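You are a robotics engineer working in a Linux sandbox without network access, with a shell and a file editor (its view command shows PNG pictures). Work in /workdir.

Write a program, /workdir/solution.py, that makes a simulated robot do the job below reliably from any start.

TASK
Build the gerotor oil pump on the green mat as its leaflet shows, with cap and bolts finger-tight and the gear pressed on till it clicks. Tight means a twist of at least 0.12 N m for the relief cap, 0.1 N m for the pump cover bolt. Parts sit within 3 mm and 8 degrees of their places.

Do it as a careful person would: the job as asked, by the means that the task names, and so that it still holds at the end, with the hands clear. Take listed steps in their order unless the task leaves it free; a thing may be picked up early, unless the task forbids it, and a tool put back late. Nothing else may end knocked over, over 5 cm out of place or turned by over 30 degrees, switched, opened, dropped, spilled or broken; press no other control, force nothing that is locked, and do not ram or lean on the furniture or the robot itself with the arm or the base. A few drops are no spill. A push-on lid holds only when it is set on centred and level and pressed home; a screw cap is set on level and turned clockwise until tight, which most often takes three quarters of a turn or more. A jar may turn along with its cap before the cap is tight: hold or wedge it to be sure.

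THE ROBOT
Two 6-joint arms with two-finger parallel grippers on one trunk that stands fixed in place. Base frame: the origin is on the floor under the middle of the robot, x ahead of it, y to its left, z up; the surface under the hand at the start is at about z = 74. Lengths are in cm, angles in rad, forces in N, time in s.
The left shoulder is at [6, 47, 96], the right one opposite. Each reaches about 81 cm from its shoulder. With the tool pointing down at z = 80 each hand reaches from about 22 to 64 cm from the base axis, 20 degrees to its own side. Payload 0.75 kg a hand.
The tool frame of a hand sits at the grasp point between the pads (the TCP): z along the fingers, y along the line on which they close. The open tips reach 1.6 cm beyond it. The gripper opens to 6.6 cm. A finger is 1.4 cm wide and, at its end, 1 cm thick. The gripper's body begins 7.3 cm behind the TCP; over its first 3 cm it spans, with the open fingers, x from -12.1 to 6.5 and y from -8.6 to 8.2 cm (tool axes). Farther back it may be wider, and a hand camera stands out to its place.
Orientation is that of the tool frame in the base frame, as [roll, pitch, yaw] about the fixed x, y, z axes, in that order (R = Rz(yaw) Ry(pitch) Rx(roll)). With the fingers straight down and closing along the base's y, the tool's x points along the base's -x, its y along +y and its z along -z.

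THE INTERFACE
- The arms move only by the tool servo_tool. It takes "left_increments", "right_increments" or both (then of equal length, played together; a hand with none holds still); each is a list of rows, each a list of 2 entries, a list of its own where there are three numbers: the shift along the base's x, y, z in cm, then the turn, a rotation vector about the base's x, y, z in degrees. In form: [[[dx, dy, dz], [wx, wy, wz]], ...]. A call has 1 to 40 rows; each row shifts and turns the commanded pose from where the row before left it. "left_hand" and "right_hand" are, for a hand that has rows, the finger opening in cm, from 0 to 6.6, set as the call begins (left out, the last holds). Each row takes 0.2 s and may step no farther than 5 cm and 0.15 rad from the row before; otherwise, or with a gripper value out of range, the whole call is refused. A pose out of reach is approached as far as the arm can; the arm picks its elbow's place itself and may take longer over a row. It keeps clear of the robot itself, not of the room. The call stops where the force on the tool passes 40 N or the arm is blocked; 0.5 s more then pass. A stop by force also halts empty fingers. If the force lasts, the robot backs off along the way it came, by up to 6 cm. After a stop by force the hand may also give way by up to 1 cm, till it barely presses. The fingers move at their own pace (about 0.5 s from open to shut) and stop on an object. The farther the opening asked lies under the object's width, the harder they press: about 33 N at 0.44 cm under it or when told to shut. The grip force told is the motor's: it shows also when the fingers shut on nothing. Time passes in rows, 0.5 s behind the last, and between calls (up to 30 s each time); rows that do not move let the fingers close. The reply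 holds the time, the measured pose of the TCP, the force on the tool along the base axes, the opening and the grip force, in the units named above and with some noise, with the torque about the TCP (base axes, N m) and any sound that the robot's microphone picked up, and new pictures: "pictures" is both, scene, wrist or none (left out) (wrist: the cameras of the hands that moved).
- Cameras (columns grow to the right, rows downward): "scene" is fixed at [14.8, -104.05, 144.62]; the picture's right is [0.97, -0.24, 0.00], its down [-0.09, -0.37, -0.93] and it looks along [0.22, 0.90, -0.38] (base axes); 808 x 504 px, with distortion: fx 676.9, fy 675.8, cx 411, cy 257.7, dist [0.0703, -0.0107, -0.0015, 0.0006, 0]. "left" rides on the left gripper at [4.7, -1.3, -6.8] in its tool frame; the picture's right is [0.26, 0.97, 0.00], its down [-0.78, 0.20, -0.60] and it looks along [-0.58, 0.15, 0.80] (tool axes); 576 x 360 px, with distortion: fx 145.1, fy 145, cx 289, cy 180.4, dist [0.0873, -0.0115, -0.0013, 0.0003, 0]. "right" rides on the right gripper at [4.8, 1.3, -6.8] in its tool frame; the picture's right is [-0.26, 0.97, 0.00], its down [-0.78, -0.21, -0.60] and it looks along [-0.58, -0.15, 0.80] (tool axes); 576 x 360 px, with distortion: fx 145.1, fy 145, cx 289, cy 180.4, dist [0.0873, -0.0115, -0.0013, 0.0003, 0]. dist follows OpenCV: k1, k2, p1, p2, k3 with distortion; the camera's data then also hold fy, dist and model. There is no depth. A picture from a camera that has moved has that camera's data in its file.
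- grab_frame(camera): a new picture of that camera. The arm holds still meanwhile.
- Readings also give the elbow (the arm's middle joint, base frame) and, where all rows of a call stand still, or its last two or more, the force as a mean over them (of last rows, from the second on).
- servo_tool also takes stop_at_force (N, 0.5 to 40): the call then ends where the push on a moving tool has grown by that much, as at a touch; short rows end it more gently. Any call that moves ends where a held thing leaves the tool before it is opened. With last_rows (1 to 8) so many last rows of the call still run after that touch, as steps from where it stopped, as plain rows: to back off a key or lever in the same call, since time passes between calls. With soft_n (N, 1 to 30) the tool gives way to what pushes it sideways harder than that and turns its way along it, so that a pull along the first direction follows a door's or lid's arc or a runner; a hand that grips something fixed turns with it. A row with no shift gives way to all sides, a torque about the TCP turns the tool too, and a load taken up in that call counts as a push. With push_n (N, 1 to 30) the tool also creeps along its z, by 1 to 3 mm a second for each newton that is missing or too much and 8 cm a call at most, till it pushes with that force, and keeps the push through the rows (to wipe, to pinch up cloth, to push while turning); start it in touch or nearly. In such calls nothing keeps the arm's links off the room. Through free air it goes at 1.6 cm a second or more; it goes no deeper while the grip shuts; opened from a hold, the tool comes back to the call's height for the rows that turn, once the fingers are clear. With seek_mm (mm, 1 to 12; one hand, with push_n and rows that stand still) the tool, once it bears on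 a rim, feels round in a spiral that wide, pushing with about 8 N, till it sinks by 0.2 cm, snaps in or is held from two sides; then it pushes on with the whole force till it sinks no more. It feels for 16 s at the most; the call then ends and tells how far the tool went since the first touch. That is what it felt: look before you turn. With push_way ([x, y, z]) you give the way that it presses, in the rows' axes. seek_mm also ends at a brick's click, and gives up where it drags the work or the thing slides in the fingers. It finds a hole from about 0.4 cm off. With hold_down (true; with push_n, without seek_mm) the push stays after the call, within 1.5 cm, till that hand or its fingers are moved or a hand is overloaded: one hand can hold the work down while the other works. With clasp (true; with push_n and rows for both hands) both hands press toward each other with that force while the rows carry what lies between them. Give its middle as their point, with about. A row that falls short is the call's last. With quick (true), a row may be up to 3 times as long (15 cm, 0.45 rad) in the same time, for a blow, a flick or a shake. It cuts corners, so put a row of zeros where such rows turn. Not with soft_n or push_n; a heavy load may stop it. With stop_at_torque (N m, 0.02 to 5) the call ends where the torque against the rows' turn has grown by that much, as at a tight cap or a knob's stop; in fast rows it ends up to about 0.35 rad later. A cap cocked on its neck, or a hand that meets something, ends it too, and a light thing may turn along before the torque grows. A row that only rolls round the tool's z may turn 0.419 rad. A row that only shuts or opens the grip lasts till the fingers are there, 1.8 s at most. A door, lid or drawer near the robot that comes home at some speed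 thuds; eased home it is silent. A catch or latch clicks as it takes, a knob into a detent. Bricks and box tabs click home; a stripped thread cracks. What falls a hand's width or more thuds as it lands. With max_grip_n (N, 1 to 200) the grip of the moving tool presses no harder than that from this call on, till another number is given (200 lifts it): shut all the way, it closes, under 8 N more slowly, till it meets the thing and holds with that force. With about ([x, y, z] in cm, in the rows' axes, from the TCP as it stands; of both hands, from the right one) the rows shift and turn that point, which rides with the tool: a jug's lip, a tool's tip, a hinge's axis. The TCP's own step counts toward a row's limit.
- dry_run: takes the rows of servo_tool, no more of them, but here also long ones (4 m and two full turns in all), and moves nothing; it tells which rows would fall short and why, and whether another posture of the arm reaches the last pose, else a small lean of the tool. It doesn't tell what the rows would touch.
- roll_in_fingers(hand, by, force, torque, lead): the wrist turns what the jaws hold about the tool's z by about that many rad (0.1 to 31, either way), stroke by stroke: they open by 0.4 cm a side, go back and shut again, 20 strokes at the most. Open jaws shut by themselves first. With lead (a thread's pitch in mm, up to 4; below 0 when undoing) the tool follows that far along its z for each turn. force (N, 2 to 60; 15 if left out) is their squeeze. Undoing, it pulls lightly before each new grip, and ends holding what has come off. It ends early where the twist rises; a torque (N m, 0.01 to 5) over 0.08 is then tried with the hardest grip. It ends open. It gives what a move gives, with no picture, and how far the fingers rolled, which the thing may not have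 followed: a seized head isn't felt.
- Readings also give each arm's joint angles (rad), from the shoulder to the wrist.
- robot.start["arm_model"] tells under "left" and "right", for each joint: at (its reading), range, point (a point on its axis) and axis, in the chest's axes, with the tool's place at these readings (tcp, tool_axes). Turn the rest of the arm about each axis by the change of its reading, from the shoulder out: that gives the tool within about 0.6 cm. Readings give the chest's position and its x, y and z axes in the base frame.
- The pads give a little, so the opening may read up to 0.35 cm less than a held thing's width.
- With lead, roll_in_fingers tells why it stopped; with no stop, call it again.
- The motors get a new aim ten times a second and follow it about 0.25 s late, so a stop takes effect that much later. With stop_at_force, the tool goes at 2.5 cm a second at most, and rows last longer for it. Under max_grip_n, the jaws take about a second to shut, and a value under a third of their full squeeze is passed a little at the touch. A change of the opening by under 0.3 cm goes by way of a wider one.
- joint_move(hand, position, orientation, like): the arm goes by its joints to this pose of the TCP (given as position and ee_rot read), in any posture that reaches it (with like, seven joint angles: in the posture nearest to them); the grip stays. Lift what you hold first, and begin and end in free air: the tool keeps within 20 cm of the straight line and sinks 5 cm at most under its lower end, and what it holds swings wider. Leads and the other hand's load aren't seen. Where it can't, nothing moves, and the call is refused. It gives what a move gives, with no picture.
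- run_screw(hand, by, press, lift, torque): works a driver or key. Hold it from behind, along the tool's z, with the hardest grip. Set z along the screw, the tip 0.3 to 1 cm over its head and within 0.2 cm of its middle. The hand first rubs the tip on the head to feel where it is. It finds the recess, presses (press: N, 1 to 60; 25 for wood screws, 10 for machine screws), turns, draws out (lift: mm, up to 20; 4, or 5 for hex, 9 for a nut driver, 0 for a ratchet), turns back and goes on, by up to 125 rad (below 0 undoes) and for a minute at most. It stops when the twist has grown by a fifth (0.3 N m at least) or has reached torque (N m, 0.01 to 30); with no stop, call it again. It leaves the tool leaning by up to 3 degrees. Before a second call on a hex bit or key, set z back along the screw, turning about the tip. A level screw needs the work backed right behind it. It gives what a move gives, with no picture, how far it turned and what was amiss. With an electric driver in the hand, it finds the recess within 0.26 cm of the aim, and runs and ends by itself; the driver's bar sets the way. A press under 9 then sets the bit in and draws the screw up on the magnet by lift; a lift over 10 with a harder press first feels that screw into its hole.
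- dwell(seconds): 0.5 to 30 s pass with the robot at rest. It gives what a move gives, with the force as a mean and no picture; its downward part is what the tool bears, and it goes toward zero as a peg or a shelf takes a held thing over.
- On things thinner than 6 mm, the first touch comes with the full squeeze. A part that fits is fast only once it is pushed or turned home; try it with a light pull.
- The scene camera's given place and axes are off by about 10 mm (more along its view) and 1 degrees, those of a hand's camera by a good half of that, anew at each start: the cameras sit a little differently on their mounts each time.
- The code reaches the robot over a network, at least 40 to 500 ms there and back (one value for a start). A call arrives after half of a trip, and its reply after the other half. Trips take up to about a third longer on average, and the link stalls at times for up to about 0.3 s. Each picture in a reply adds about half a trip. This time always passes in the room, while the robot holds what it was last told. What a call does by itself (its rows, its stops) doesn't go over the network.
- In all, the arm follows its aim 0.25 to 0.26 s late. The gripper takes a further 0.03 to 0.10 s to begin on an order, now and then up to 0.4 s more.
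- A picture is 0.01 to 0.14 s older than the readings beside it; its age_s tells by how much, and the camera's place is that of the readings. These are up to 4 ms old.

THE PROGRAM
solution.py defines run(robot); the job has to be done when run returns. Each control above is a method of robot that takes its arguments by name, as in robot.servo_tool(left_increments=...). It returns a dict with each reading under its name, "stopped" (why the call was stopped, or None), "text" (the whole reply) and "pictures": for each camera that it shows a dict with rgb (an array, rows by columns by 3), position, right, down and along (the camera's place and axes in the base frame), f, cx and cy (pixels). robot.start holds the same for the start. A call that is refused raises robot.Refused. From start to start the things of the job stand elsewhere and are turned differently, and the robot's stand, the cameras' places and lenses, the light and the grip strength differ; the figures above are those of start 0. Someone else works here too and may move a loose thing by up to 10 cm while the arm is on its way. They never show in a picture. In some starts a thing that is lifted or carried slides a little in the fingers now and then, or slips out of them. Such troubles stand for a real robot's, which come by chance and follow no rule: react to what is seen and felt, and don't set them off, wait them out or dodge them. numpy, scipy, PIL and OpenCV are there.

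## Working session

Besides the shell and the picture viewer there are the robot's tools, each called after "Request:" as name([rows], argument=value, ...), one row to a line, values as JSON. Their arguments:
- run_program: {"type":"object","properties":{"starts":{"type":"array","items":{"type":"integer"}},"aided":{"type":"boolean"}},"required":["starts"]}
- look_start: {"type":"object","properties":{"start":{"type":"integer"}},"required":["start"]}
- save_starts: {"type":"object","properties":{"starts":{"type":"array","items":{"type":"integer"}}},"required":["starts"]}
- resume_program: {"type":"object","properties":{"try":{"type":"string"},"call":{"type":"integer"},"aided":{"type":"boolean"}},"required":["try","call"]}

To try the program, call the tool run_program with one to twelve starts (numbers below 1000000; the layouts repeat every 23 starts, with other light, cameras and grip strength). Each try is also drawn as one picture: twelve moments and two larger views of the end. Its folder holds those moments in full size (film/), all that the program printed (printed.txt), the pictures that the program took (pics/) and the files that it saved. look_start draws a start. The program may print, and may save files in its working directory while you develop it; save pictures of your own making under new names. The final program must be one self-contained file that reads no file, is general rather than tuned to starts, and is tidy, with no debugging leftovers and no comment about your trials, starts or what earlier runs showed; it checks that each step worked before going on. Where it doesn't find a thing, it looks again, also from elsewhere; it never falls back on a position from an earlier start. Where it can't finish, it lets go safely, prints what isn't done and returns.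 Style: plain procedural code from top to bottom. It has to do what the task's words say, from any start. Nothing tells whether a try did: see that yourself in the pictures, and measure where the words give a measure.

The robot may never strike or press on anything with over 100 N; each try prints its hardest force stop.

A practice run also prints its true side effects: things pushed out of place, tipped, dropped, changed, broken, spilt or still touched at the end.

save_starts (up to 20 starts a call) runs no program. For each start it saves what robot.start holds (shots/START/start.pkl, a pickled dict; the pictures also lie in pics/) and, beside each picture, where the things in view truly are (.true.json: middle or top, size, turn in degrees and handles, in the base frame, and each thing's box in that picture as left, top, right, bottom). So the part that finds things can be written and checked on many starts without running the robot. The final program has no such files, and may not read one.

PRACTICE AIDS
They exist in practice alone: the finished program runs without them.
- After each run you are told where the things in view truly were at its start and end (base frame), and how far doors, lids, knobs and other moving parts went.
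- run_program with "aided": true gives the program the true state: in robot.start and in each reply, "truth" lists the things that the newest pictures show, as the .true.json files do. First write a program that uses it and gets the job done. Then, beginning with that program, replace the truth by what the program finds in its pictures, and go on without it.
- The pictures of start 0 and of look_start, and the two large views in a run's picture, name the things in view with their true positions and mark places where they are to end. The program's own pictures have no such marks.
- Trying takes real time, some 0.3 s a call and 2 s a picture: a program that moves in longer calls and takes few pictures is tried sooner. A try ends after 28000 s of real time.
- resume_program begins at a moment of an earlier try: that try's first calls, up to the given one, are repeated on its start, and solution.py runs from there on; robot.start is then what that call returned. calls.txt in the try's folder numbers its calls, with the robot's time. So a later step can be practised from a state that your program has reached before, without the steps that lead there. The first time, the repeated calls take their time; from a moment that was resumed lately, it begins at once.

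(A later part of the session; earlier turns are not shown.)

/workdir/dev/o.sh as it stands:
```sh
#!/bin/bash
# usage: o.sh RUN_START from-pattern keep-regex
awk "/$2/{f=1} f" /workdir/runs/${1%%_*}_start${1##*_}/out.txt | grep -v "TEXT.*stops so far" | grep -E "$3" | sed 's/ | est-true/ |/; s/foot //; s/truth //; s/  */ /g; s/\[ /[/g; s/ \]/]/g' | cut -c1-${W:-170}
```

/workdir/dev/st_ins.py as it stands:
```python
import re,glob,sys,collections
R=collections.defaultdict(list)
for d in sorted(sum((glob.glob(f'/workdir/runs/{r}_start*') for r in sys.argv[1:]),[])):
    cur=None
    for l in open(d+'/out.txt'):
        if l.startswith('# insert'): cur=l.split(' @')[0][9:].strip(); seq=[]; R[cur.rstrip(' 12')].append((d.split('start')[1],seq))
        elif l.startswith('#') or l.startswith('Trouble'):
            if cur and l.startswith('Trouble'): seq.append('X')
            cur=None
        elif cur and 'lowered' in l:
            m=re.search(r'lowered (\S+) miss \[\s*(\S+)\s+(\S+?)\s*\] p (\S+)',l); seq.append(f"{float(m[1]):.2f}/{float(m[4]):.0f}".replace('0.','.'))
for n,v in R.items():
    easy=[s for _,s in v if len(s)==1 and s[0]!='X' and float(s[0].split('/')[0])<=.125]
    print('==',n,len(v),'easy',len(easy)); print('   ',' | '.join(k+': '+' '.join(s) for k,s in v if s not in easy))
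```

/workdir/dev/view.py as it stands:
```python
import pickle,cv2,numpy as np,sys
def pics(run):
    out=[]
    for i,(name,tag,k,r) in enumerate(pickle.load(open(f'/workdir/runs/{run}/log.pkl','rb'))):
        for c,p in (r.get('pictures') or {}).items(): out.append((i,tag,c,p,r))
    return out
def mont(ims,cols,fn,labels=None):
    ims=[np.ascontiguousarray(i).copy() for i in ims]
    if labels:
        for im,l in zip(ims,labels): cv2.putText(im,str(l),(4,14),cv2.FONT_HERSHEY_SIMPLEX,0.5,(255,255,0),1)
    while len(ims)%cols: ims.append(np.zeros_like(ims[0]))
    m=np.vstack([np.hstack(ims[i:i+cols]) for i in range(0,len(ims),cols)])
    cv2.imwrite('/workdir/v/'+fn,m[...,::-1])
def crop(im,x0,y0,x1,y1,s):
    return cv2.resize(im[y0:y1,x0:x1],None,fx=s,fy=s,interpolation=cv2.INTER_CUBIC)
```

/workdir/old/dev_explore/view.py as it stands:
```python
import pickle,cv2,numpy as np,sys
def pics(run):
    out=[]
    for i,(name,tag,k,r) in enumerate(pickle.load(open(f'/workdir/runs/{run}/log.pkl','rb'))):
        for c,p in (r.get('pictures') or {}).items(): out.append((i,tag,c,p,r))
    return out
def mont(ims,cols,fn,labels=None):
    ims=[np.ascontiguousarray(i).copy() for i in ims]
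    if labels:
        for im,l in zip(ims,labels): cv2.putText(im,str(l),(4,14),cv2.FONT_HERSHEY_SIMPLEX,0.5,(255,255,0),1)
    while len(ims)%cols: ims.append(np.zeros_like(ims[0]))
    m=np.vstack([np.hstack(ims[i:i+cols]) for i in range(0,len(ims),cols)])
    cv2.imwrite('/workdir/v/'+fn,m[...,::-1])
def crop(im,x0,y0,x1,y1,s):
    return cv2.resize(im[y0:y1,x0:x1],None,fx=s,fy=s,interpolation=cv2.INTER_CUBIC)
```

Request:
run_program(starts=[552,652,676,701,727,751,776,800,825,849,873,884], aided=true)

```text
start 552: the program ran to its end; ended at 2265 s after 1253 calls; force stops 0; side effects: none; picture: runs/026_start552/film.png
truly, at the start (base frame, cm): pump body middle [50.9, -5.9, 76.0], turned 86.0 degrees; outer rotor middle [65.4, -5.4, 74.7], turned 160.0 degrees; inner rotor with shaft middle [37.5, 15.1, 78.2], turned -65.0 degrees; pump cover middle [62.2, 15.3, 75.0], turned -110.0 degrees; brass relief plunger middle [58.8, -18.2, 74.8], turned 1.0 degrees; red relief spring middle [37.5, -4.5, 76.1], turned -90.0 degrees; pump cover bolt middle [37.5, 7.0, 75.8], turned -90.0 degrees; pump cover bolt middle [37.5, 1.5, 75.8], turned -90.0 degrees; relief cap middle [44.1, -16.2, 74.9], turned 18.0 degrees; drive gear middle [46.5, 9.9, 74.9], turned -49.0 degrees; fuel injector middle [42.8, -27.2, 78.3], turned -90.0 degrees; fuel injector middle [42.8, -32.2, 78.3], turned -90.0 degrees; fuel injector middle [42.8, -37.2, 78.3], turned -90.0 degrees; injector grommet middle [36.0, -26.8, 74.7], turned -90.0 degrees; injector grommet middle [36.0, -31.8, 74.7], turned -90.0 degrees; fuel injector middle [42.8, -42.2, 78.3], turned -90.0 degrees
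truly, at the end (base frame, cm): pump body middle [46.2, 12.5, 76.0], turned 23.0 degrees; inner rotor with shaft middle [46.6, 11.5, 77.6], turned -66.0 degrees; pump cover middle [46.6, 11.5, 77.8], turned -157.0 degrees; pump cover bolt middle [42.1, 9.6, 77.3], turned 159.0 degrees; pump cover bolt middle [51.1, 13.5, 77.3], turned -75.0 degrees; relief cap middle [44.3, 16.9, 78.2], turned -127.0 degrees; drive gear middle [46.6, 11.5, 79.8], turned -19.0 degrees; fuel injector middle [42.8, -32.2, 78.3], turned -90.0 degrees; fuel injector middle [42.8, -37.2, 78.3], turned -90.0 degrees; injector grommet middle [36.0, -31.8, 74.7], turned -90.0 degrees; injector grommet middle [36.0, -36.8, 74.7], turned -90.0 degrees; fuel injector middle [42.8, -27.2, 78.3], turned -90.0 degrees; fuel injector middle [42.8, -42.2, 78.3], turned -90.0 degrees; injector grommet middle [36.0, -26.8, 74.7], turned -90.0 degrees; injector grommet middle [36.0, -41.8, 74.7], turned -90.0 degrees; rail spacer middle [36.0, -47.3, 76.0], turned -90.0 degrees

start 652: the program ran to its end; ended at 3138 s after 1814 calls; force stops 0; side effects: none; picture: runs/026_start652/film.png
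truly, at the start (base frame, cm): pump body middle [52.1, 0.1, 76.0], turned 99.0 degrees; outer rotor middle [40.0, 15.0, 74.7], turned 13.0 degrees; inner rotor with shaft middle [32.5, 20.1, 78.2], turned -65.0 degrees; pump cover middle [59.8, 19.5, 75.0], turned -82.0 degrees; brass relief plunger middle [47.8, -14.3, 74.8], turned 112.0 degrees; red relief spring middle [32.5, 0.6, 76.1], turned -90.0 degrees; pump cover bolt middle [32.5, 12.1, 75.8], turned -90.0 degrees; pump cover bolt middle [32.5, 6.6, 75.8], turned -90.0 degrees; relief cap middle [46.7, 16.1, 74.9], turned 88.0 degrees; drive gear middle [40.1, 5.9, 74.9], turned -86.0 degrees; fuel injector middle [37.8, -22.2, 78.3], turned -90.0 degrees; injector grommet middle [31.0, -21.7, 74.7], turned -90.0 degrees; fuel injector middle [37.8, -27.2, 78.3], turned -90.0 degrees; injector grommet middle [31.0, -26.7, 74.7], turned -90.0 degrees; fuel injector middle [37.8, -32.2, 78.3], turned -90.0 degrees; injector grommet middle [31.0, -31.7, 74.7], turned -90.0 degrees
truly, at the end (base frame, cm): pump body middle [43.6, 18.5, 76.0], turned 25.0 degrees; inner rotor with shaft middle [44.0, 17.5, 77.6], turned -90.0 degrees; pump cover middle [44.0, 17.5, 77.8], turned -155.0 degrees; pump cover bolt middle [39.6, 15.5, 77.3], turned 172.0 degrees; pump cover bolt middle [32.5, 6.6, 75.8], turned -90.0 degrees; relief cap middle [41.6, 22.8, 78.2], turned -46.0 degrees; drive gear middle [40.1, 5.9, 74.9], turned -86.0 degrees; fuel injector middle [37.8, -32.2, 78.3], turned -90.0 degrees; fuel injector middle [37.8, -37.2, 78.3], turned -90.0 degrees; fuel injector middle [37.8, -27.2, 78.3], turned -90.0 degrees; rail spacer middle [31.0, -42.2, 76.0], turned -90.0 degrees; injector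 grommet middle [31.0, -36.7, 74.7], turned -90.0 degrees; injector grommet middle [31.0, -31.7, 74.7], turned -90.0 degrees; brass pressure sensor middle [38.5, -42.5, 77.8], turned -90.0 degrees; injector grommet middle [31.0, -26.7, 74.7], turned -90.0 degrees; fuel injector middle [37.8, -22.2, 78.3], turned -90.0 degrees

start 676: the program ran to its end; ended at 2085 s after 1146 calls; force stops 0; side effects: none; picture: runs/026_start676/film.png
truly, at the start (base frame, cm): pump body middle [60.2, -24.0, 76.0], turned -155.0 degrees; outer rotor middle [62.8, -3.0, 74.7], turned -127.0 degrees; inner rotor with shaft middle [32.5, 0.1, 78.2], turned -65.0 degrees; pump cover middle [44.6, -19.4, 75.0], turned -88.0 degrees; brass relief plunger middle [38.4, -4.5, 74.8], turned -84.0 degrees; red relief spring middle [32.5, -19.5, 76.1], turned -90.0 degrees; pump cover bolt middle [32.5, -8.0, 75.8], turned -90.0 degrees; pump cover bolt middle [32.5, -13.5, 75.8], turned -90.0 degrees; relief cap middle [61.0, -10.6, 74.9], turned 24.0 degrees; drive gear middle [29.7, -31.8, 74.9], turned -16.0 degrees; fuel injector middle [37.8, -42.2, 78.3], turned -90.0 degrees; fuel injector middle [37.8, -47.2, 78.3], turned -90.0 degrees; injector grommet middle [31.0, -41.8, 74.7], turned -90.0 degrees; fuel injector middle [37.8, -52.2, 78.3], turned -90.0 degrees; injector grommet middle [31.0, -46.8, 74.7], turned -90.0 degrees; fuel injector middle [37.8, -57.2, 78.3], turned -90.0 degrees
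truly, at the end (base frame, cm): pump body middle [52.2, -29.1, 76.0], turned 82.0 degrees; outer rotor middle [53.3, -29.0, 76.1], turned -49.0 degrees; pump cover middle [53.2, -29.2, 77.8], turned -98.0 degrees; pump cover bolt middle [52.5, -34.1, 77.3], turned 98.0 degrees; pump cover bolt middle [53.9, -24.4, 77.3], turned -136.0 degrees; relief cap middle [47.5, -28.4, 78.2], turned 125.0 degrees; drive gear middle [53.2, -29.2, 79.8], turned -32.0 degrees; fuel injector middle [37.8, -42.2, 78.3], turned -90.0 degrees; injector grommet middle [31.0, -41.8, 74.7], turned -90.0 degrees; fuel injector middle [37.8, -47.2, 78.3], turned -90.0 degrees; injector grommet middle [31.0, -46.8, 74.7], turned -90.0 degrees; fuel injector middle [37.8, -52.2, 78.3], turned -90.0 degrees; injector grommet middle [31.0, -51.8, 74.7], turned -90.0 degrees; fuel injector middle [37.8, -57.2, 78.3], turned -90.0 degrees; injector grommet middle [31.0, -56.8, 74.7], turned -90.0 degrees; rail spacer middle [31.0, -62.3, 76.0], turned -90.0 degrees

start 701: the program ran to its end; ended at 2100 s after 1195 calls; force stops 0; side effects: none; picture: runs/026_start701/film.png
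truly, at the start (base frame, cm): pump body middle [59.9, -9.9, 76.0], turned 95.0 degrees; outer rotor middle [46.8, -3.9, 74.7], turned 20.0 degrees; inner rotor with shaft middle [37.5, 5.1, 78.2], turned -65.0 degrees; pump cover middle [62.6, 5.6, 75.0], turned -72.0 degrees; brass relief plunger middle [34.8, -25.7, 74.8], turned -115.0 degrees; red relief spring middle [37.5, -14.5, 76.1], turned -90.0 degrees; pump cover bolt middle [37.5, -3.0, 75.8], turned -90.0 degrees; pump cover bolt middle [37.5, -8.5, 75.8], turned -90.0 degrees; relief cap middle [45.4, -18.4, 74.9], turned 153.0 degrees; drive gear middle [50.3, -24.7, 74.9], turned -101.0 degrees; fuel injector middle [42.8, -37.2, 78.3], turned -90.0 degrees; fuel injector middle [42.8, -42.2, 78.3], turned -90.0 degrees; fuel injector middle [42.8, -47.2, 78.3], turned -90.0 degrees; fuel injector middle [42.8, -52.2, 78.3], turned -90.0 degrees; injector grommet middle [36.0, -36.8, 74.7], turned -90.0 degrees; injector grommet middle [36.0, -41.8, 74.7], turned -90.0 degrees
truly, at the end (base frame, cm): pump body middle [51.7, -24.8, 76.0], turned 118.0 degrees; outer rotor middle [52.5, -24.0, 76.1], turned -2.0 degrees; inner rotor with shaft middle [52.6, -24.3, 77.6], turned -121.0 degrees; pump cover middle [52.6, -24.3, 77.8], turned -62.0 degrees; pump cover bolt middle [54.9, -28.7, 77.3], turned 159.0 degrees; pump cover bolt middle [50.3, -20.0, 77.3], turned -73.0 degrees; relief cap middle [47.5, -27.1, 78.2], turned -27.0 degrees; drive gear middle [52.6, -24.3, 79.8], turned -90.0 degrees; injector grommet middle [36.0, -36.8, 74.7], turned -90.0 degrees; fuel injector middle [42.8, -37.2, 78.3], turned -90.0 degrees; injector grommet middle [36.0, -41.8, 74.7], turned -90.0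 degrees; fuel injector middle [42.8, -42.2, 78.3], turned -90.0 degrees; injector grommet middle [36.0, -46.8, 74.7], turned -90.0 degrees; fuel injector middle [42.8, -47.2, 78.3], turned -90.0 degrees; injector grommet middle [36.0, -51.8, 74.7], turned -90.0 degrees; fuel injector middle [42.8, -52.2, 78.3], turned -90.0 degrees

start 727: the program ran to its end; ended at 2527 s after 1598 calls; force stops 0; side effects: none; picture: runs/026_start727/film.png
truly, at the start (base frame, cm): pump body middle [51.2, 8.3, 76.0], turned -63.0 degrees; outer rotor middle [36.7, 17.4, 74.7], turned 114.0 degrees; inner rotor with shaft middle [30.0, 8.9, 78.2], turned -20.0 degrees; pump cover middle [45.0, 24.0, 75.0], turned -40.0 degrees; brass relief plunger middle [61.4, 15.4, 74.8], turned 137.0 degrees; red relief spring middle [43.8, -4.9, 76.1], turned -45.0 degrees; pump cover bolt middle [35.7, 3.2, 75.8], turned -45.0 degrees; pump cover bolt middle [39.6, -0.7, 75.8], turned -45.0 degrees; relief cap middle [58.9, -8.1, 74.9], turned 150.0 degrees; drive gear middle [59.6, 24.0, 74.9], turned 178.0 degrees; oil pump leaflet middle [73.0, 30.2, 95.3], turned -44.0 degrees
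truly, at the end (base frame, cm): pump body middle [47.6, 12.0, 76.0], turned 27.0 degrees; inner rotor with shaft middle [48.0, 11.1, 77.6], turned -63.0 degrees; pump cover middle [48.1, 11.1, 77.8], turned 26.0 degrees; pump cover bolt middle [43.7, 8.9, 77.3], turned -144.0 degrees; pump cover bolt middle [52.5, 13.3, 77.3], turned 5.0 degrees; relief cap middle [45.5, 16.3, 78.2], turned -84.0 degrees; drive gear middle [48.0, 11.1, 79.8], turned 89.0 degrees

start 751: the program ran to its end; ended at 2027 s after 1194 calls; force stops 0; side effects: none; picture: runs/026_start751/film.png
truly, at the start (base frame, cm): pump body middle [57.2, 7.9, 76.0], turned -38.0 degrees; outer rotor middle [42.1, 11.8, 74.7], turned 27.0 degrees; inner rotor with shaft middle [30.0, 8.9, 78.2], turned -20.0 degrees; pump cover middle [45.9, 25.3, 75.0], turned -154.0 degrees; brass relief plunger middle [54.6, -2.4, 74.8], turned 103.0 degrees; red relief spring middle [43.8, -4.9, 76.1], turned -45.0 degrees; pump cover bolt middle [35.7, 3.2, 75.8], turned -45.0 degrees; pump cover bolt middle [39.6, -0.7, 75.8], turned -45.0 degrees; relief cap middle [59.6, 22.0, 74.9], turned 2.0 degrees; drive gear middle [48.6, 0.5, 74.9], turned -53.0 degrees; injector grommet middle [58.5, -21.7, 74.7], turned -45.0 degrees; fuel injector middle [63.6, -17.3, 78.3], turned -45.0 degrees; oil pump leaflet middle [72.4, 30.2, 95.3], turned -46.0 degrees; injector grommet middle [62.0, -25.3, 74.7], turned -45.0 degrees; fuel injector middle [67.2, -20.9, 78.3], turned -45.0 degrees; injector grommet middle [65.6, -28.8, 74.7], turned -45.0 degrees
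truly, at the end (base frame, cm): pump body middle [36.2, 16.2, 76.0], turned 93.0 degrees; inner rotor with shaft middle [37.3, 16.2, 77.6], turned -49.0 degrees; pump cover middle [37.2, 16.2, 77.8], turned -87.0 degrees; pump cover bolt middle [37.5, 11.3, 77.3], turned -73.0 degrees; pump cover bolt middle [37.0, 21.1, 77.3], turned 50.0 degrees; relief cap middle [31.4, 16.0, 78.2], turned 168.0 degrees; drive gear middle [37.3, 16.2, 79.8], turned -39.0 degrees

start 776: the program ran to its end; ended at 1631 s after 1016 calls; force stops 0; side effects: none; picture: runs/026_start776/film.png
truly, at the start (base frame, cm): pump body middle [65.6, -15.5, 76.0], turned 127.0 degrees; outer rotor middle [45.4, 7.6, 74.7], turned -49.0 degrees; inner rotor with shaft middle [37.5, 5.1, 78.2], turned -65.0 degrees; pump cover middle [58.3, -1.0, 75.0], turned -1.0 degrees; brass relief plunger middle [53.0, -8.9, 74.8], turned 136.0 degrees; red relief spring middle [37.5, -14.5, 76.1], turned -90.0 degrees; pump cover bolt middle [37.5, -3.0, 75.8], turned -90.0 degrees; pump cover bolt middle [37.5, -8.5, 75.8], turned -90.0 degrees; relief cap middle [42.6, -19.4, 74.9], turned -27.0 degrees; drive gear middle [47.7, -4.6, 74.9], turned -8.0 degrees; fuel injector middle [42.8, -37.2, 78.3], turned -90.0 degrees; fuel injector middle [42.8, -42.2, 78.3], turned -90.0 degrees; fuel injector middle [42.8, -47.2, 78.3], turned -90.0 degrees; injector grommet middle [36.0, -36.8, 74.7], turned -90.0 degrees; injector grommet middle [36.0, -41.8, 74.7], turned -90.0 degrees; fuel injector middle [42.8, -52.2, 78.3], turned -90.0 degrees
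truly, at the end (base frame, cm): pump body middle [50.6, -25.9, 76.0], turned 120.0 degrees; outer rotor middle [51.4, -25.2, 76.1], turned -21.0 degrees; pump cover middle [51.5, -25.5, 77.8], turned -61.0 degrees; brass relief plunger middle [46.4, -28.4, 75.4], turned 117.0 degrees; red relief spring middle [46.4, -28.4, 77.4], turned 117.0 degrees; pump cover bolt middle [53.9, -29.7, 77.3], turned 156.0 degrees; pump cover bolt middle [49.1, -21.2, 77.3], turned -103.0 degrees; relief cap middle [46.5, -28.3, 78.2], turned -130.0 degrees; drive gear middle [51.5, -25.4, 79.8], turned -37.0 degrees; fuel injector middle [42.8, -37.2, 78.3], turned -90.0 degrees; injector grommet middle [36.0, -36.8, 74.7], turned -90.0 degrees; injector grommet middle [36.0, -41.8, 74.7], turned -90.0 degrees; fuel injector middle [42.8, -42.2, 78.3], turned -90.0 degrees; injector grommet middle [36.0, -46.8, 74.7], turned -90.0 degrees; fuel injector middle [42.8, -47.2, 78.3], turned -90.0 degrees; injector grommet middle [36.0, -51.8, 74.7], turned -90.0 degrees

start 800: the program ran to its end; ended at 466 s after 255 calls; force stops 0; side effects: op inner is still touched; op inner does not stay where it was left; picture: runs/026_start800/film.png
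truly, at the start (base frame, cm): pump body middle [43.8, -1.2, 76.0], turned 174.0 degrees; outer rotor middle [43.2, 26.4, 74.7], turned -128.0 degrees; inner rotor with shaft middle [32.5, 20.1, 78.2], turned -65.0 degrees; pump cover middle [63.2, 13.5, 75.0], turned -100.0 degrees; brass relief plunger middle [39.2, 8.9, 74.8], turned 71.0 degrees; red relief spring middle [32.5, 0.6, 76.1], turned -90.0 degrees; pump cover bolt middle [32.5, 12.1, 75.8], turned -90.0 degrees; pump cover bolt middle [32.5, 6.6, 75.8], turned -90.0 degrees; relief cap middle [35.4, -14.5, 74.9], turned -122.0 degrees; drive gear middle [51.7, 18.1, 74.9], turned -92.0 degrees; fuel injector middle [37.8, -22.2, 78.3], turned -90.0 degrees; fuel injector middle [37.8, -27.2, 78.3], turned -90.0 degrees; injector grommet middle [31.0, -21.7, 74.7], turned -90.0 degrees; fuel injector middle [37.8, -32.2, 78.3], turned -90.0 degrees; injector grommet middle [31.0, -26.7, 74.7], turned -90.0 degrees; injector grommet middle [31.0, -31.7, 74.7], turned -90.0 degrees
truly, at the end (base frame, cm): pump body middle [44.9, 9.3, 76.0], turned 29.0 degrees; outer rotor middle [45.6, 8.6, 76.1], turned -136.0 degrees; inner rotor with shaft middle [43.1, 23.8, 79.1], turned -57.0 degrees; pump cover middle [63.2, 13.5, 75.0], turned -100.0 degrees; brass relief plunger middle [39.2, 8.9, 74.8], turned 71.0 degrees; red relief spring middle [32.5, 0.6, 76.1], turned -90.0 degrees; pump cover bolt middle [32.5, 12.1, 75.8], turned -90.0 degrees; pump cover bolt middle [32.5, 6.6, 75.8], turned -90.0 degrees; relief cap middle [35.4, -14.5, 74.9], turned -122.0 degrees; drive gear middle [51.7, 18.1, 74.9], turned -92.0 degrees; fuel injector middle [37.8, -32.2, 78.3], turned -90.0 degrees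; fuel injector middle [37.8, -37.2, 78.3], turned -90.0 degrees; fuel injector middle [37.8, -27.2, 78.3], turned -90.0 degrees; rail spacer middle [31.0, -42.2, 76.0], turned -90.0 degrees; injector grommet middle [31.0, -36.7, 74.7], turned -90.0 degrees; injector grommet middle [31.0, -31.7, 74.7], turned -90.0 degrees

start 825: the program ran to its end; ended at 1325 s after 679 calls; force stops 0; side effects: none; picture: runs/026_start825/film.png
truly, at the start (base frame, cm): pump body middle [54.3, -13.9, 76.0], turned 102.0 degrees; outer rotor middle [41.8, 10.9, 74.7], turned 22.0 degrees; inner rotor with shaft middle [32.5, 15.1, 78.2], turned -65.0 degrees; pump cover middle [63.2, 12.7, 75.0], turned 91.0 degrees; brass relief plunger middle [51.5, 5.3, 74.8], turned -56.0 degrees; red relief spring middle [32.5, -4.5, 76.1], turned -90.0 degrees; pump cover bolt middle [32.5, 7.0, 75.8], turned -90.0 degrees; pump cover bolt middle [32.5, 1.5, 75.8], turned -90.0 degrees; relief cap middle [51.1, 11.8, 74.9], turned 122.0 degrees; drive gear middle [26.8, 4.2, 74.9], turned -109.0 degrees; fuel injector middle [37.8, -27.2, 78.3], turned -90.0 degrees; injector grommet middle [31.0, -26.8, 74.7], turned -90.0 degrees; fuel injector middle [37.8, -32.2, 78.3], turned -90.0 degrees; injector grommet middle [31.0, -31.8, 74.7], turned -90.0 degrees; fuel injector middle [37.8, -37.2, 78.3], turned -90.0 degrees; injector grommet middle [31.0, -36.8, 74.7], turned -90.0 degrees
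truly, at the end (base frame, cm): pump body middle [41.8, 10.1, 76.0], turned 151.0 degrees; outer rotor middle [45.9, 14.8, 76.3], turned 1.0 degrees; inner rotor with shaft middle [32.5, 15.1, 78.2], turned -65.0 degrees; pump cover middle [63.2, 12.7, 75.0], turned 91.0 degrees; brass relief plunger middle [51.5, 5.3, 74.8], turned -56.0 degrees; red relief spring middle [32.5, -4.5, 76.1], turned -90.0 degrees; pump cover bolt middle [32.5, 7.0, 75.8], turned -90.0 degrees; pump cover bolt middle [32.5, 1.5, 75.8], turned -90.0 degrees; relief cap middle [51.1, 11.8, 74.9], turned 122.0 degrees; drive gear middle [26.8, 4.2, 74.9], turned -109.0 degrees; fuel injector middle [37.8, -32.2, 78.3], turned -90.0 degrees; fuel injector middle [37.8, -37.2, 78.3], turned -90.0 degrees; fuel injector middle [37.8, -27.2, 78.3], turned -90.0 degrees; fuel injector middle [37.8, -42.2, 78.3], turned -90.0 degrees; injector grommet middle [31.0, -31.8, 74.7], turned -90.0 degrees; injector grommet middle [31.0, -36.8, 74.7], turned -90.0 degrees

start 849: the program ran to its end; ended at 1627 s after 1136 calls; force stops 0; side effects: none; picture: runs/026_start849/film.png
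truly, at the start (base frame, cm): pump body middle [55.2, -1.0, 76.0], turned 168.0 degrees; outer rotor middle [45.0, 16.5, 74.7], turned 179.0 degrees; inner rotor with shaft middle [37.5, 15.1, 78.2], turned -65.0 degrees; pump cover middle [63.5, 18.3, 75.0], turned 139.0 degrees; brass relief plunger middle [50.1, 13.2, 74.8], turned -7.0 degrees; red relief spring middle [37.5, -4.5, 76.1], turned -90.0 degrees; pump cover bolt middle [37.5, 7.0, 75.8], turned -90.0 degrees; pump cover bolt middle [37.5, 1.5, 75.8], turned -90.0 degrees; relief cap middle [45.5, -18.6, 74.9], turned -61.0 degrees; drive gear middle [64.5, -18.4, 74.9], turned -72.0 degrees; fuel injector middle [42.8, -27.2, 78.3], turned -90.0 degrees; injector grommet middle [36.0, -26.8, 74.7], turned -90.0 degrees; fuel injector middle [42.8, -32.2, 78.3], turned -90.0 degrees; injector grommet middle [36.0, -31.8, 74.7], turned -90.0 degrees; injector grommet middle [36.0, -36.8, 74.7], turned -90.0 degrees
truly, at the end (base frame, cm): pump body middle [46.9, 15.5, 76.0], turned 38.0 degrees; inner rotor with shaft middle [47.5, 14.7, 77.6], turned -75.0 degrees; pump cover middle [47.5, 14.7, 77.8], turned 39.0 degrees; pump cover bolt middle [43.7, 11.6, 77.3], turned -166.0 degrees; pump cover bolt middle [51.4, 17.7, 77.3], turned -51.0 degrees; relief cap middle [43.9, 19.2, 78.2], turned -166.0 degrees; drive gear middle [47.5, 14.7, 79.8], turned -52.0 degrees; injector grommet middle [36.0, -36.8, 74.7], turned -90.0 degrees; injector grommet middle [36.0, -31.8, 74.7], turned -90.0 degrees; fuel injector middle [42.8, -32.2, 78.3], turned -90.0 degrees; fuel injector middle [42.8, -37.2, 78.3], turned -90.0 degrees; injector grommet middle [36.0, -41.8, 74.7], turned -90.0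 degrees; injector grommet middle [36.0, -26.8, 74.7], turned -90.0 degrees; fuel injector middle [42.8, -27.2, 78.3], turned -90.0 degrees; fuel injector middle [42.8, -42.2, 78.3], turned -90.0 degrees; rail spacer middle [36.0, -47.3, 76.0], turned -90.0 degrees

start 873: the program ran to its end; ended at 1848 s after 1081 calls; force stops 0; side effects: none; picture: runs/026_start873/film.png
truly, at the start (base frame, cm): pump body middle [50.8, 2.2, 76.0], turned -96.0 degrees; outer rotor middle [46.1, 13.8, 74.7], turned 83.0 degrees; inner rotor with shaft middle [37.5, 15.1, 78.2], turned -65.0 degrees; pump cover middle [67.7, 12.4, 75.0], turned 48.0 degrees; brass relief plunger middle [46.8, -7.2, 74.8], turned 19.0 degrees; red relief spring middle [37.5, -4.4, 76.1], turned -90.0 degrees; pump cover bolt middle [37.5, 7.1, 75.8], turned -90.0 degrees; pump cover bolt middle [37.5, 1.6, 75.8], turned -90.0 degrees; relief cap middle [51.2, -13.6, 74.9], turned 34.0 degrees; drive gear middle [44.6, -15.5, 74.9], turned 63.0 degrees; fuel injector middle [42.8, -27.2, 78.3], turned -90.0 degrees; injector grommet middle [36.0, -26.7, 74.7], turned -90.0 degrees; fuel injector middle [42.8, -32.2, 78.3], turned -90.0 degrees; injector grommet middle [36.0, -31.7, 74.7], turned -90.0 degrees; fuel injector middle [42.8, -37.2, 78.3], turned -90.0 degrees; injector grommet middle [36.0, -36.7, 74.7], turned -90.0 degrees
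truly, at the end (base frame, cm): pump body middle [39.1, -11.8, 76.0], turned -21.0 degrees; outer rotor middle [38.9, -12.8, 76.1], turned 111.0 degrees; inner rotor with shaft middle [38.7, -12.8, 77.6], turned 52.0 degrees; pump cover middle [38.7, -12.8, 77.8], turned -21.0 degrees; pump cover bolt middle [34.2, -11.0, 77.3], turned -112.0 degrees; pump cover bolt middle [43.3, -14.5, 77.3], turned -125.0 degrees; relief cap middle [40.8, -7.3, 78.2], turned 75.0 degrees; drive gear middle [38.7, -12.8, 79.8], turned 70.0 degrees; fuel injector middle [42.8, -32.2, 78.3], turned -90.0 degrees; injector grommet middle [36.0, -31.7, 74.7], turned -90.0 degrees; fuel injector middle [42.8, -37.2, 78.3], turned -90.0 degrees; injector grommet middle [36.0, -36.7, 74.7], turned -90.0 degrees; fuel injector middle [42.8, -27.2, 78.3], turned -90.0 degrees; injector grommet middle [36.0, -26.7, 74.7], turned -90.0 degrees; injector grommet middle [36.0, -41.7, 74.7], turned -90.0 degrees; fuel injector middle [42.8, -42.2, 78.3], turned -90.0 degrees

start 884: the program ran to its end; ended at 594 s after 458 calls; force stops 0; side effects: none; picture: runs/026_start884/film.png
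truly, at the start (base frame, cm): pump body middle [66.4, -17.5, 76.0], turned -35.0 degrees; outer rotor middle [51.4, -9.5, 74.7], turned 3.0 degrees; inner rotor with shaft middle [42.5, 10.1, 78.2], turned -65.0 degrees; pump cover middle [57.7, 9.2, 75.0], turned 93.0 degrees; brass relief plunger middle [54.9, -24.6, 74.8], turned 108.0 degrees; red relief spring middle [42.5, -9.5, 76.1], turned -90.0 degrees; pump cover bolt middle [42.5, 2.0, 75.8], turned -90.0 degrees; pump cover bolt middle [42.5, -3.5, 75.8], turned -90.0 degrees; relief cap middle [47.1, -15.6, 74.9], turned -75.0 degrees; drive gear middle [46.3, -22.5, 74.9], turned 108.0 degrees; fuel injector middle [47.8, -32.2, 78.3], turned -90.0 degrees; fuel injector middle [47.8, -37.2, 78.3], turned -90.0 degrees; injector grommet middle [41.0, -31.8, 74.7], turned -90.0 degrees; fuel injector middle [47.8, -42.2, 78.3], turned -90.0 degrees; injector grommet middle [41.0, -36.8, 74.7], turned -90.0 degrees; injector grommet middle [41.0, -41.8, 74.7], turned -90.0 degrees
truly, at the end (base frame, cm): pump body middle [61.1, -19.9, 76.0], turned -29.0 degrees; outer rotor middle [51.4, -9.5, 74.7], turned 3.0 degrees; inner rotor with shaft middle [42.5, 10.1, 78.2], turned -65.0 degrees; pump cover middle [57.7, 9.2, 75.0], turned 93.0 degrees; red relief spring middle [42.5, -9.5, 76.1], turned -90.0 degrees; pump cover bolt middle [42.5, 2.0, 75.8], turned -90.0 degrees; pump cover bolt middle [42.5, -3.5, 75.8], turned -90.0 degrees; relief cap middle [54.2, -20.9, 74.9], turned 60.0 degrees; drive gear middle [50.3, -1.6, 74.9], turned 165.0 degrees; injector grommet middle [41.0, -36.8, 74.7], turned -90.0 degrees; injector grommet middle [41.0, -31.8, 74.7], turned -90.0 degrees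; injector grommet middle [41.0, -41.8, 74.7], turned -90.0 degrees; fuel injector middle [47.8, -32.2, 78.3], turned -90.0 degrees; fuel injector middle [47.8, -37.2, 78.3], turned -90.0 degrees; fuel injector middle [47.8, -42.2, 78.3], turned -90.0 degrees; injector grommet middle [41.0, -46.8, 74.7], turned -90.0 degrees
```

```bash
cd /workdir; for s in 552 652 676 701 727 751 776 800 825 849 873 884; do echo == $s; grep -E "Trouble|lost|built|Not done|Traceback" runs/026_start$s/out.txt | sed 's/Trouble: the //' | cut -c1-90 | tr '\n' ';' | cut -c1-900; echo; done; python3 dev/st_ins.py 026 | cut -c1-400
```

```text
== 552
plunger is not where it was @330;cap slipped out of the fingers @466;    lost at [ 43.66 -16.44  78.73] body [46.84 10.77] t 765.3;The pump is built. @1253;

== 652
body slipped out of the fingers @161;    lost at [51.79  6.7  78.49] body [50.61  3.41] t 254.7;body is not where it was @919;bolt 1 was not found @1009;bolt 1 was not found @1145;bolt 1 was not found @1269;bolt 1 was not found @1383;bolt 1 was not found @1515;bolt 1 was not found @1614;bolt 1 was not found @1715;bolt 1 was not found @1807;Not done: fitting the bolt 1, fitting the bolt 2, fitting the gear. @1814;

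== 676
outer rotor is not where it was @154;The pump is built. @1146;

== 701
The pump is built. @1195;

== 727
cap did not go in @445;fingers met something on their way to the spring @608;fingers met something on their way to the spring @687;spring is not where it was @738;The pump is built. @1598;

== 751
fingers met something on their way to the body @139;fingers met something on their way to the spring @469;The pump is built. @1194;

== 776
The pump is built. @1016;

== 800
Trouble: not found: outer rotor @62;inner rotor is not where it was @183;inner rotor is not where it was @201;Traceback (most recent call last):;

== 825
outer rotor slipped out of the fingers @163;    lost at [42.33 10.05 81.26] body [42.58 10.06] t 296.1;outer rotor was not found @226;outer rotor was not found @291;outer rotor was not found @356;outer rotor was not found @419;outer rotor was not found @483;outer rotor was not found @545;outer rotor was not found @608;outer rotor was not found @672;Not done: fitting the outer rotor, fitting the inner rotor, fitting the plunger, fitting t;

== 849
The pump is built. @1136;

== 873
fingers met something on their way to the bolt 2 @822;The pump is built. @1081;

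== 884
body slipped out of the fingers @186;    lost at [ 60.75 -16.96  77.97] body [ 61.34 -20.17] t 241.3;fingers met something on their way to the cap @225;fingers met something on their way to the cap @258;fingers met something on their way to the cap @294;fingers met something on their way to the cap @326;fingers met something on their way to the cap @358;fingers met something on their way to the cap @392;fingers met something on their way to the cap @421;fingers met something on their way to the cap @451;Not done: placing the body, fitting the outer rotor, fitting the inner rotor, fitting the ;

== outer rotor 11 easy 9
    751: .62/7 .33/5 .16/4 | 825: X
== inner rotor 10 easy 6
    652: .41/4 .11/-0 | 701: .99/6 .05/1 | 776: .91/5 .06/1 | 800: 
== plunger 9 easy 6
    552: .36/4 -.04/0 | 701: .29/4 -.16/1 | 751: .62/6 .06/0
== spring 10 easy 3
    652: .86/5 -.04/-0 | 676: .96/5 .07/0 | 701: 1.03/8 .87/5 .02/1 | 727: .67/4 .65/4 .24/5 | 727: .26/5 | 849: .90/6 .04/1 | 873: .90/5 -.00/0
== cap 10 easy 4
    652: .22/5 .03/-0 | 701: .28/5 .31/5 .10/3 | 727: 1.28/7 1.30/7 1.36/7 1.31/6 1.33/4 X | 751: .36/6 .08/2 | 776: .29/6 .22/5 .10/0 | 849: .31/4 .23/4 .07/0
== cover 9 easy 3
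    652: .13/4 | 676: .20/5 | 701: .16/4 | 751: .21/5 | 776: .18/4 | 873: .31/4
== bolt 17 easy 15
    727: 1.55/5 -.09/2 | 873: .73/5 .00/0
== gear 8 easy 6
    727: 1.84/4 .01/0 | 873: 1.89/7 .07/0
```

```bash
cd /workdir/dev; W=200 ./o.sh 026_800 "fit inner rotor" "." | sed -E 's/ (gear|cover|cap|bolt .|plunger|spring):[0-9./]+//g' | head -70; W=230 ./o.sh 026_800 "survey" "." | head -24
```

```text
# fit inner rotor @177
# pick left inner rotor [0.2 0.1 3.8]t0 @177
 pic 42 call 181 left inner rotor:0.47/109/0 rack:0.53/379/0 body:0.65/68/0 outer rotor:0.84/13/0
 pic 43 call 183 left inner rotor:0.40/135/0 body:0.65/85/0 rack:0.48/301/0 outer rotor:0.82/15/0
Trouble: the inner rotor is not where it was @183
 at expect < pick < fetch < fit
# back_off @183
# regain inner rotor @187
 pic 44 call 191 left body:0.70/461/0 outer rotor:0.49/168/2 rack:0.54/125/1
# check_home inner rotor 0.20 @191
 pic 45 call 192 left rack:0.52/125/1
 pic 46 call 195 left rack:0.48/177/0 inner rotor:0.42/108/1 inner rotor:0.37/92/1 inner rotor:0.32/93/1 inner rotor:0.31/70/1 inner rotor:0.31/83/1 inner rotor:0.32/97/1 inner rotor:0.42/105/3 inner 
 pic 47 call 198 left rack:0.65/412/1 inner rotor:0.56/152/0 inner rotor:0.57/145/4 inner rotor:0.31/148/1 inner rotor:0.35/147/1 inner rotor:0.37/145/9 inner rotor:0.35/155/1 inner rotor:0.56/144/3 i
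 seated True [0. 0. 2.] lean 0 yaw 25
 inner rotor [32.5, 20.1, 78.2] yaw -65.0 tilt 0 [74.9, 81.5] | [0.09 0.01 0.] yaw 0.5 lean 0.1 
 body [44.9, 9.3, 76.0] yaw 29.0 tilt 0 [74.0, 78.1] | [0.15 -0.03 0.06] yaw 0.4 lean 0.0 
 regained inner rotor rack [32.59 20.11 76.]
 inner rotor [32.5, 20.1, 78.2] yaw -65.0 tilt 0 [74.9, 81.5] | [0.09 0.01 0.] yaw 0.5 lean 0.1 
 body [44.9, 9.3, 76.0] yaw 29.0 tilt 0 [74.0, 78.1] | [0.15 -0.03 0.06] yaw 0.4 lean 0.0 
# fit inner rotor @198
# pick left inner rotor [0.1 0.2 3.8]t0 @198
 pic 48 call 201 left inner rotor:0.41/93/0 rack:0.62/492/1 body:0.55/18/0
Trouble: the inner rotor is not where it was @201
 at expect < pick < fetch < fit
# back_off @201
# regain inner rotor @205
 pic 49 call 209 left body:0.72/468/0 outer rotor:0.52/176/1 rack:0.56/115/0
# check_home inner rotor 0.20 @209
 pic 50 call 210 left rack:0.55/115/0
 pic 51 call 213 left rack:0.46/195/0 inner rotor:0.44/95/1 inner rotor:0.43/96/3 inner rotor:0.28/92/1 inner rotor:0.26/72/1 inner rotor:0.28/86/1 inner rotor:0.27/78/10 inner rotor:0.42/100/4 inner 
 pic 52 call 216 left rack:0.68/403/0 inner rotor:0.58/152/0 inner rotor:0.59/145/4 inner rotor:0.32/153/0 inner rotor:0.36/146/1 inner rotor:0.36/143/8 inner rotor:0.40/153/2 inner rotor:0.59/148/3 i
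 seated True [0. 0. 2.] lean 0 yaw 24
 inner rotor [32.5, 20.1, 78.2] yaw -65.0 tilt 0 [74.9, 81.5] | [0.08 0. 0.] yaw -0.4 lean 0.1 
 body [44.9, 9.3, 76.0] yaw 29.0 tilt 0 [74.0, 78.1] | [0.14 -0.04 0.06] yaw 0.3 lean 0.0 
 regained inner rotor rack [32.58 20.1 76.]
 inner rotor [32.5, 20.1, 78.2] yaw -65.0 tilt 0 [74.9, 81.5] | [0.08 0. 0.] yaw -0.4 lean 0.1 
 body [44.9, 9.3, 76.0] yaw 29.0 tilt 0 [74.0, 78.1] | [0.14 -0.04 0.06] yaw 0.3 lean 0.0 
# fit inner rotor @216
# pick left inner rotor [0.2 0. 3.8]t0 @216
 pic 53 call 219 left inner rotor:0.57/98/0 body:0.65/130/0 rack:0.56/131/0 outer rotor:0.57/40/0
 pic 54 call 221 left inner rotor:0.49/138/1 body:0.61/152/0 rack:0.52/196/0 outer rotor:0.62/46/0
 lowered 0.06 miss [-0.04 -0.02] p 0.9
 pic 55 call 228 left inner rotor:0.43/145/0 body:0.65/165/0 rack:0.46/196/0 outer rotor:0.67/51/0
 pic 56 call 230 left inner rotor:0.47/106/1 rack:0.52/61/0 body:0.66/65/0 outer rotor:0.72/17/0
 pic 57 call 234 left 
 in hand inner rotor [0.16 0.04 3.8] axis [0.02 -0. -1.] w 1.09
 inner rotor [32.6, 20.0, 81.7] yaw -65.0 tilt 0 [78.4, 85.0] | [0.11 0. -0.03] yaw 0.8 lean 1.1 
 in hand inner rotor [0.16 0.04 3.8] axis [0.02 -0. -1.] w 1.09
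 inner rotor [32.6, 20.0, 81.7] yaw -65.0 tilt 0 [78.4, 85.0] | [0.11 0. -0.03] yaw 0.8 lean 1.1 
# insert inner rotor @234
 pic 58 call 239 left 
 not seen in hand inner rotor
 in hand inner rotor [0.17 0.04 3.8] axis [0.03 -0. -1.] w 1.09
 inner rotor [45.3, 8.5, 80.8] yaw -87.0 tilt 1 [77.5, 84.1] | [0.12 -0.08 0.02] yaw 0.3 lean 0.0 
 pic 59 call 241 left body:0.66/394/0 inner rotor:0.43/88/5 outer rotor:0.42/132/2 rack:0.64/263/1
 pic 60 call 243 left body:0.68/399/0 inner rotor:0.40/93/4 outer rotor:0.46/134/1 rack:0.62/267/1
 pic 61 call 249 left body:0.67/397/0 inner rotor:0.44/87/5 outer rotor:0.46/135/1 rack:0.60/259/1
# set_down left inner rotor @251
# put left inner rotor [43.5 23.5 75.1]t0 @251
 pic 62 call 255 left 
Traceback (most recent call last):
 File "/workdir/dev/tracer.py", line 38, in go
 try: sol.run(Spy(robot))
 ~~~~~~~^^^^^^^^^^^^
 File "/workdir/dev/sol.py", line 2176, in run
 while steps and persist(*steps[0][1:]):
 ~~~~~~~^^^^^^^^^^^^^^^
 File "/workdir/dev/sol.py", line 2165, in persist
 step(*arguments)
 ~~~~^^^^^^^^^^^^
# survey @0
 pic 0 call 13 right 
 spot rack 0.87[33.4 19.6 74.]t0
 spot cap 0.92[35.8 -14.5 74.]t0
 spot plunger 0.78[39.8 9. 74.]t0
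 pic 1 call 15 right 
 spot body 0.81[44.2 0.3 74.]t0
 pic 2 call 17 right 
 pic 3 call 28 left body:0.66/206/0 rack:0.73/389/0 inner rotor:0.48/57/0 bolt 1:0.51/15/0 bolt 2:0.47/24/0 cap:0.66/67/2 spring:0.40/21/2 plunger:0.55/11/0
 spot cover 0.68[63.8 13.5 74.]t0
 pic 4 call 30 left body:0.72/402/0 cover:0.63/94/0 plunger:0.59/31/1
 pic 5 call 32 left cover:0.66/166/0
 pic 6 call 34 left rack:0.77/388/0 inner rotor:0.64/61/0 body:0.71/108/0 bolt 1:0.45/18/0 cover:0.49/34/0 bolt 2:0.48/19/0 plunger:0.68/11/0 spring:0.37/15/1
 pic 7 call 36 left body:0.69/243/0 cover:0.63/99/0 bolt 2:0.72/37/1 rack:0.64/226/2 cap:0.67/55/1 plunger:0.73/29/0 spring:0.75/29/0
 pic 8 call 38 left body:0.74/386/0 cover:0.65/151/0 cap:0.68/47/0
 spot gear 0.67[52.1 18.3 74.]t0
 pic 9 call 43 right body:0.76/194/1 cover:0.60/42/0 gear:0.63/23/0 cap:0.84/29/1 rack:0.59/26/0
 pic 10 call 45 right body:0.73/179/0 cover:0.62/45/0 rack:0.71/314/1 bolt 2:0.78/45/0 bolt 1:0.75/42/0 cap:0.74/38/1 spring:0.81/32/0
 pic 11 call 47 right body:0.80/305/0 plunger:0.68/42/0
 pic 12 call 49 right body:0.80/387/0 cap:0.84/28/0 gear:0.70/103/1 rack:0.37/12/0 cover:0.74/14/0
 pic 13 call 51 right cover:0.73/137/0 body:0.42/15/1
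 pic 14 call 53 right 
 pic 15 call 58 left body:0.71/425/0 gear:0.43/31/0 rack:0.67/256/1 inner rotor:0.52/59/0 bolt 1:0.41/16/0 bolt 2:0.53/22/0 cover:0.56/21/0 plunger:0.57/12/0 spring:0.30/15/0
 pic 16 call 60 left gear:0.45/83/0 cover:0.73/61/1 body:0.68/78/0 rack:0.42/44/0 inner rotor:0.36/13/0
```

```bash
cd /workdir/dev; export OMP_NUM_THREADS=1 OPENBLAS_NUM_THREADS=1; grep -A40 Traceback ../runs/026_start800/out.txt | grep -v "^ *[~^]*$" | tail -14; python3 show.py 026_start800 4,43,57,58,59,62 w
```

```text
  File "/workdir/dev/tracer.py", line 14, in g
    r=f(*a,**k); flush()
  File "/workdir/dev/sol.py", line 1748, in put
    check_hold(view, name)
  File "/workdir/dev/tracer.py", line 14, in g
    r=f(*a,**k); flush()
  File "/workdir/dev/sol.py", line 1698, in check_hold
    return measure_among(view, name, steps, (slips != 0) @ (0.03 if large else 0.1, 0.08, 0.02))
  File "/workdir/dev/sol.py", line 1465, in measure_among
    scores.append(match(view, name)["score"])
  File "/workdir/dev/drv.py", line 38, in match
    f=_match(view,name,farthest); view.setdefault('log',[]).append(f"{name}:{f['score']:.2f}/{f['count']:.0f}/{f.get('strain',0):.0f}"); return f
  File "/workdir/dev/sol.py", line 680, in match
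    return dict(fit, rates=rates, step=difference(pose, fit["pose"]))
```

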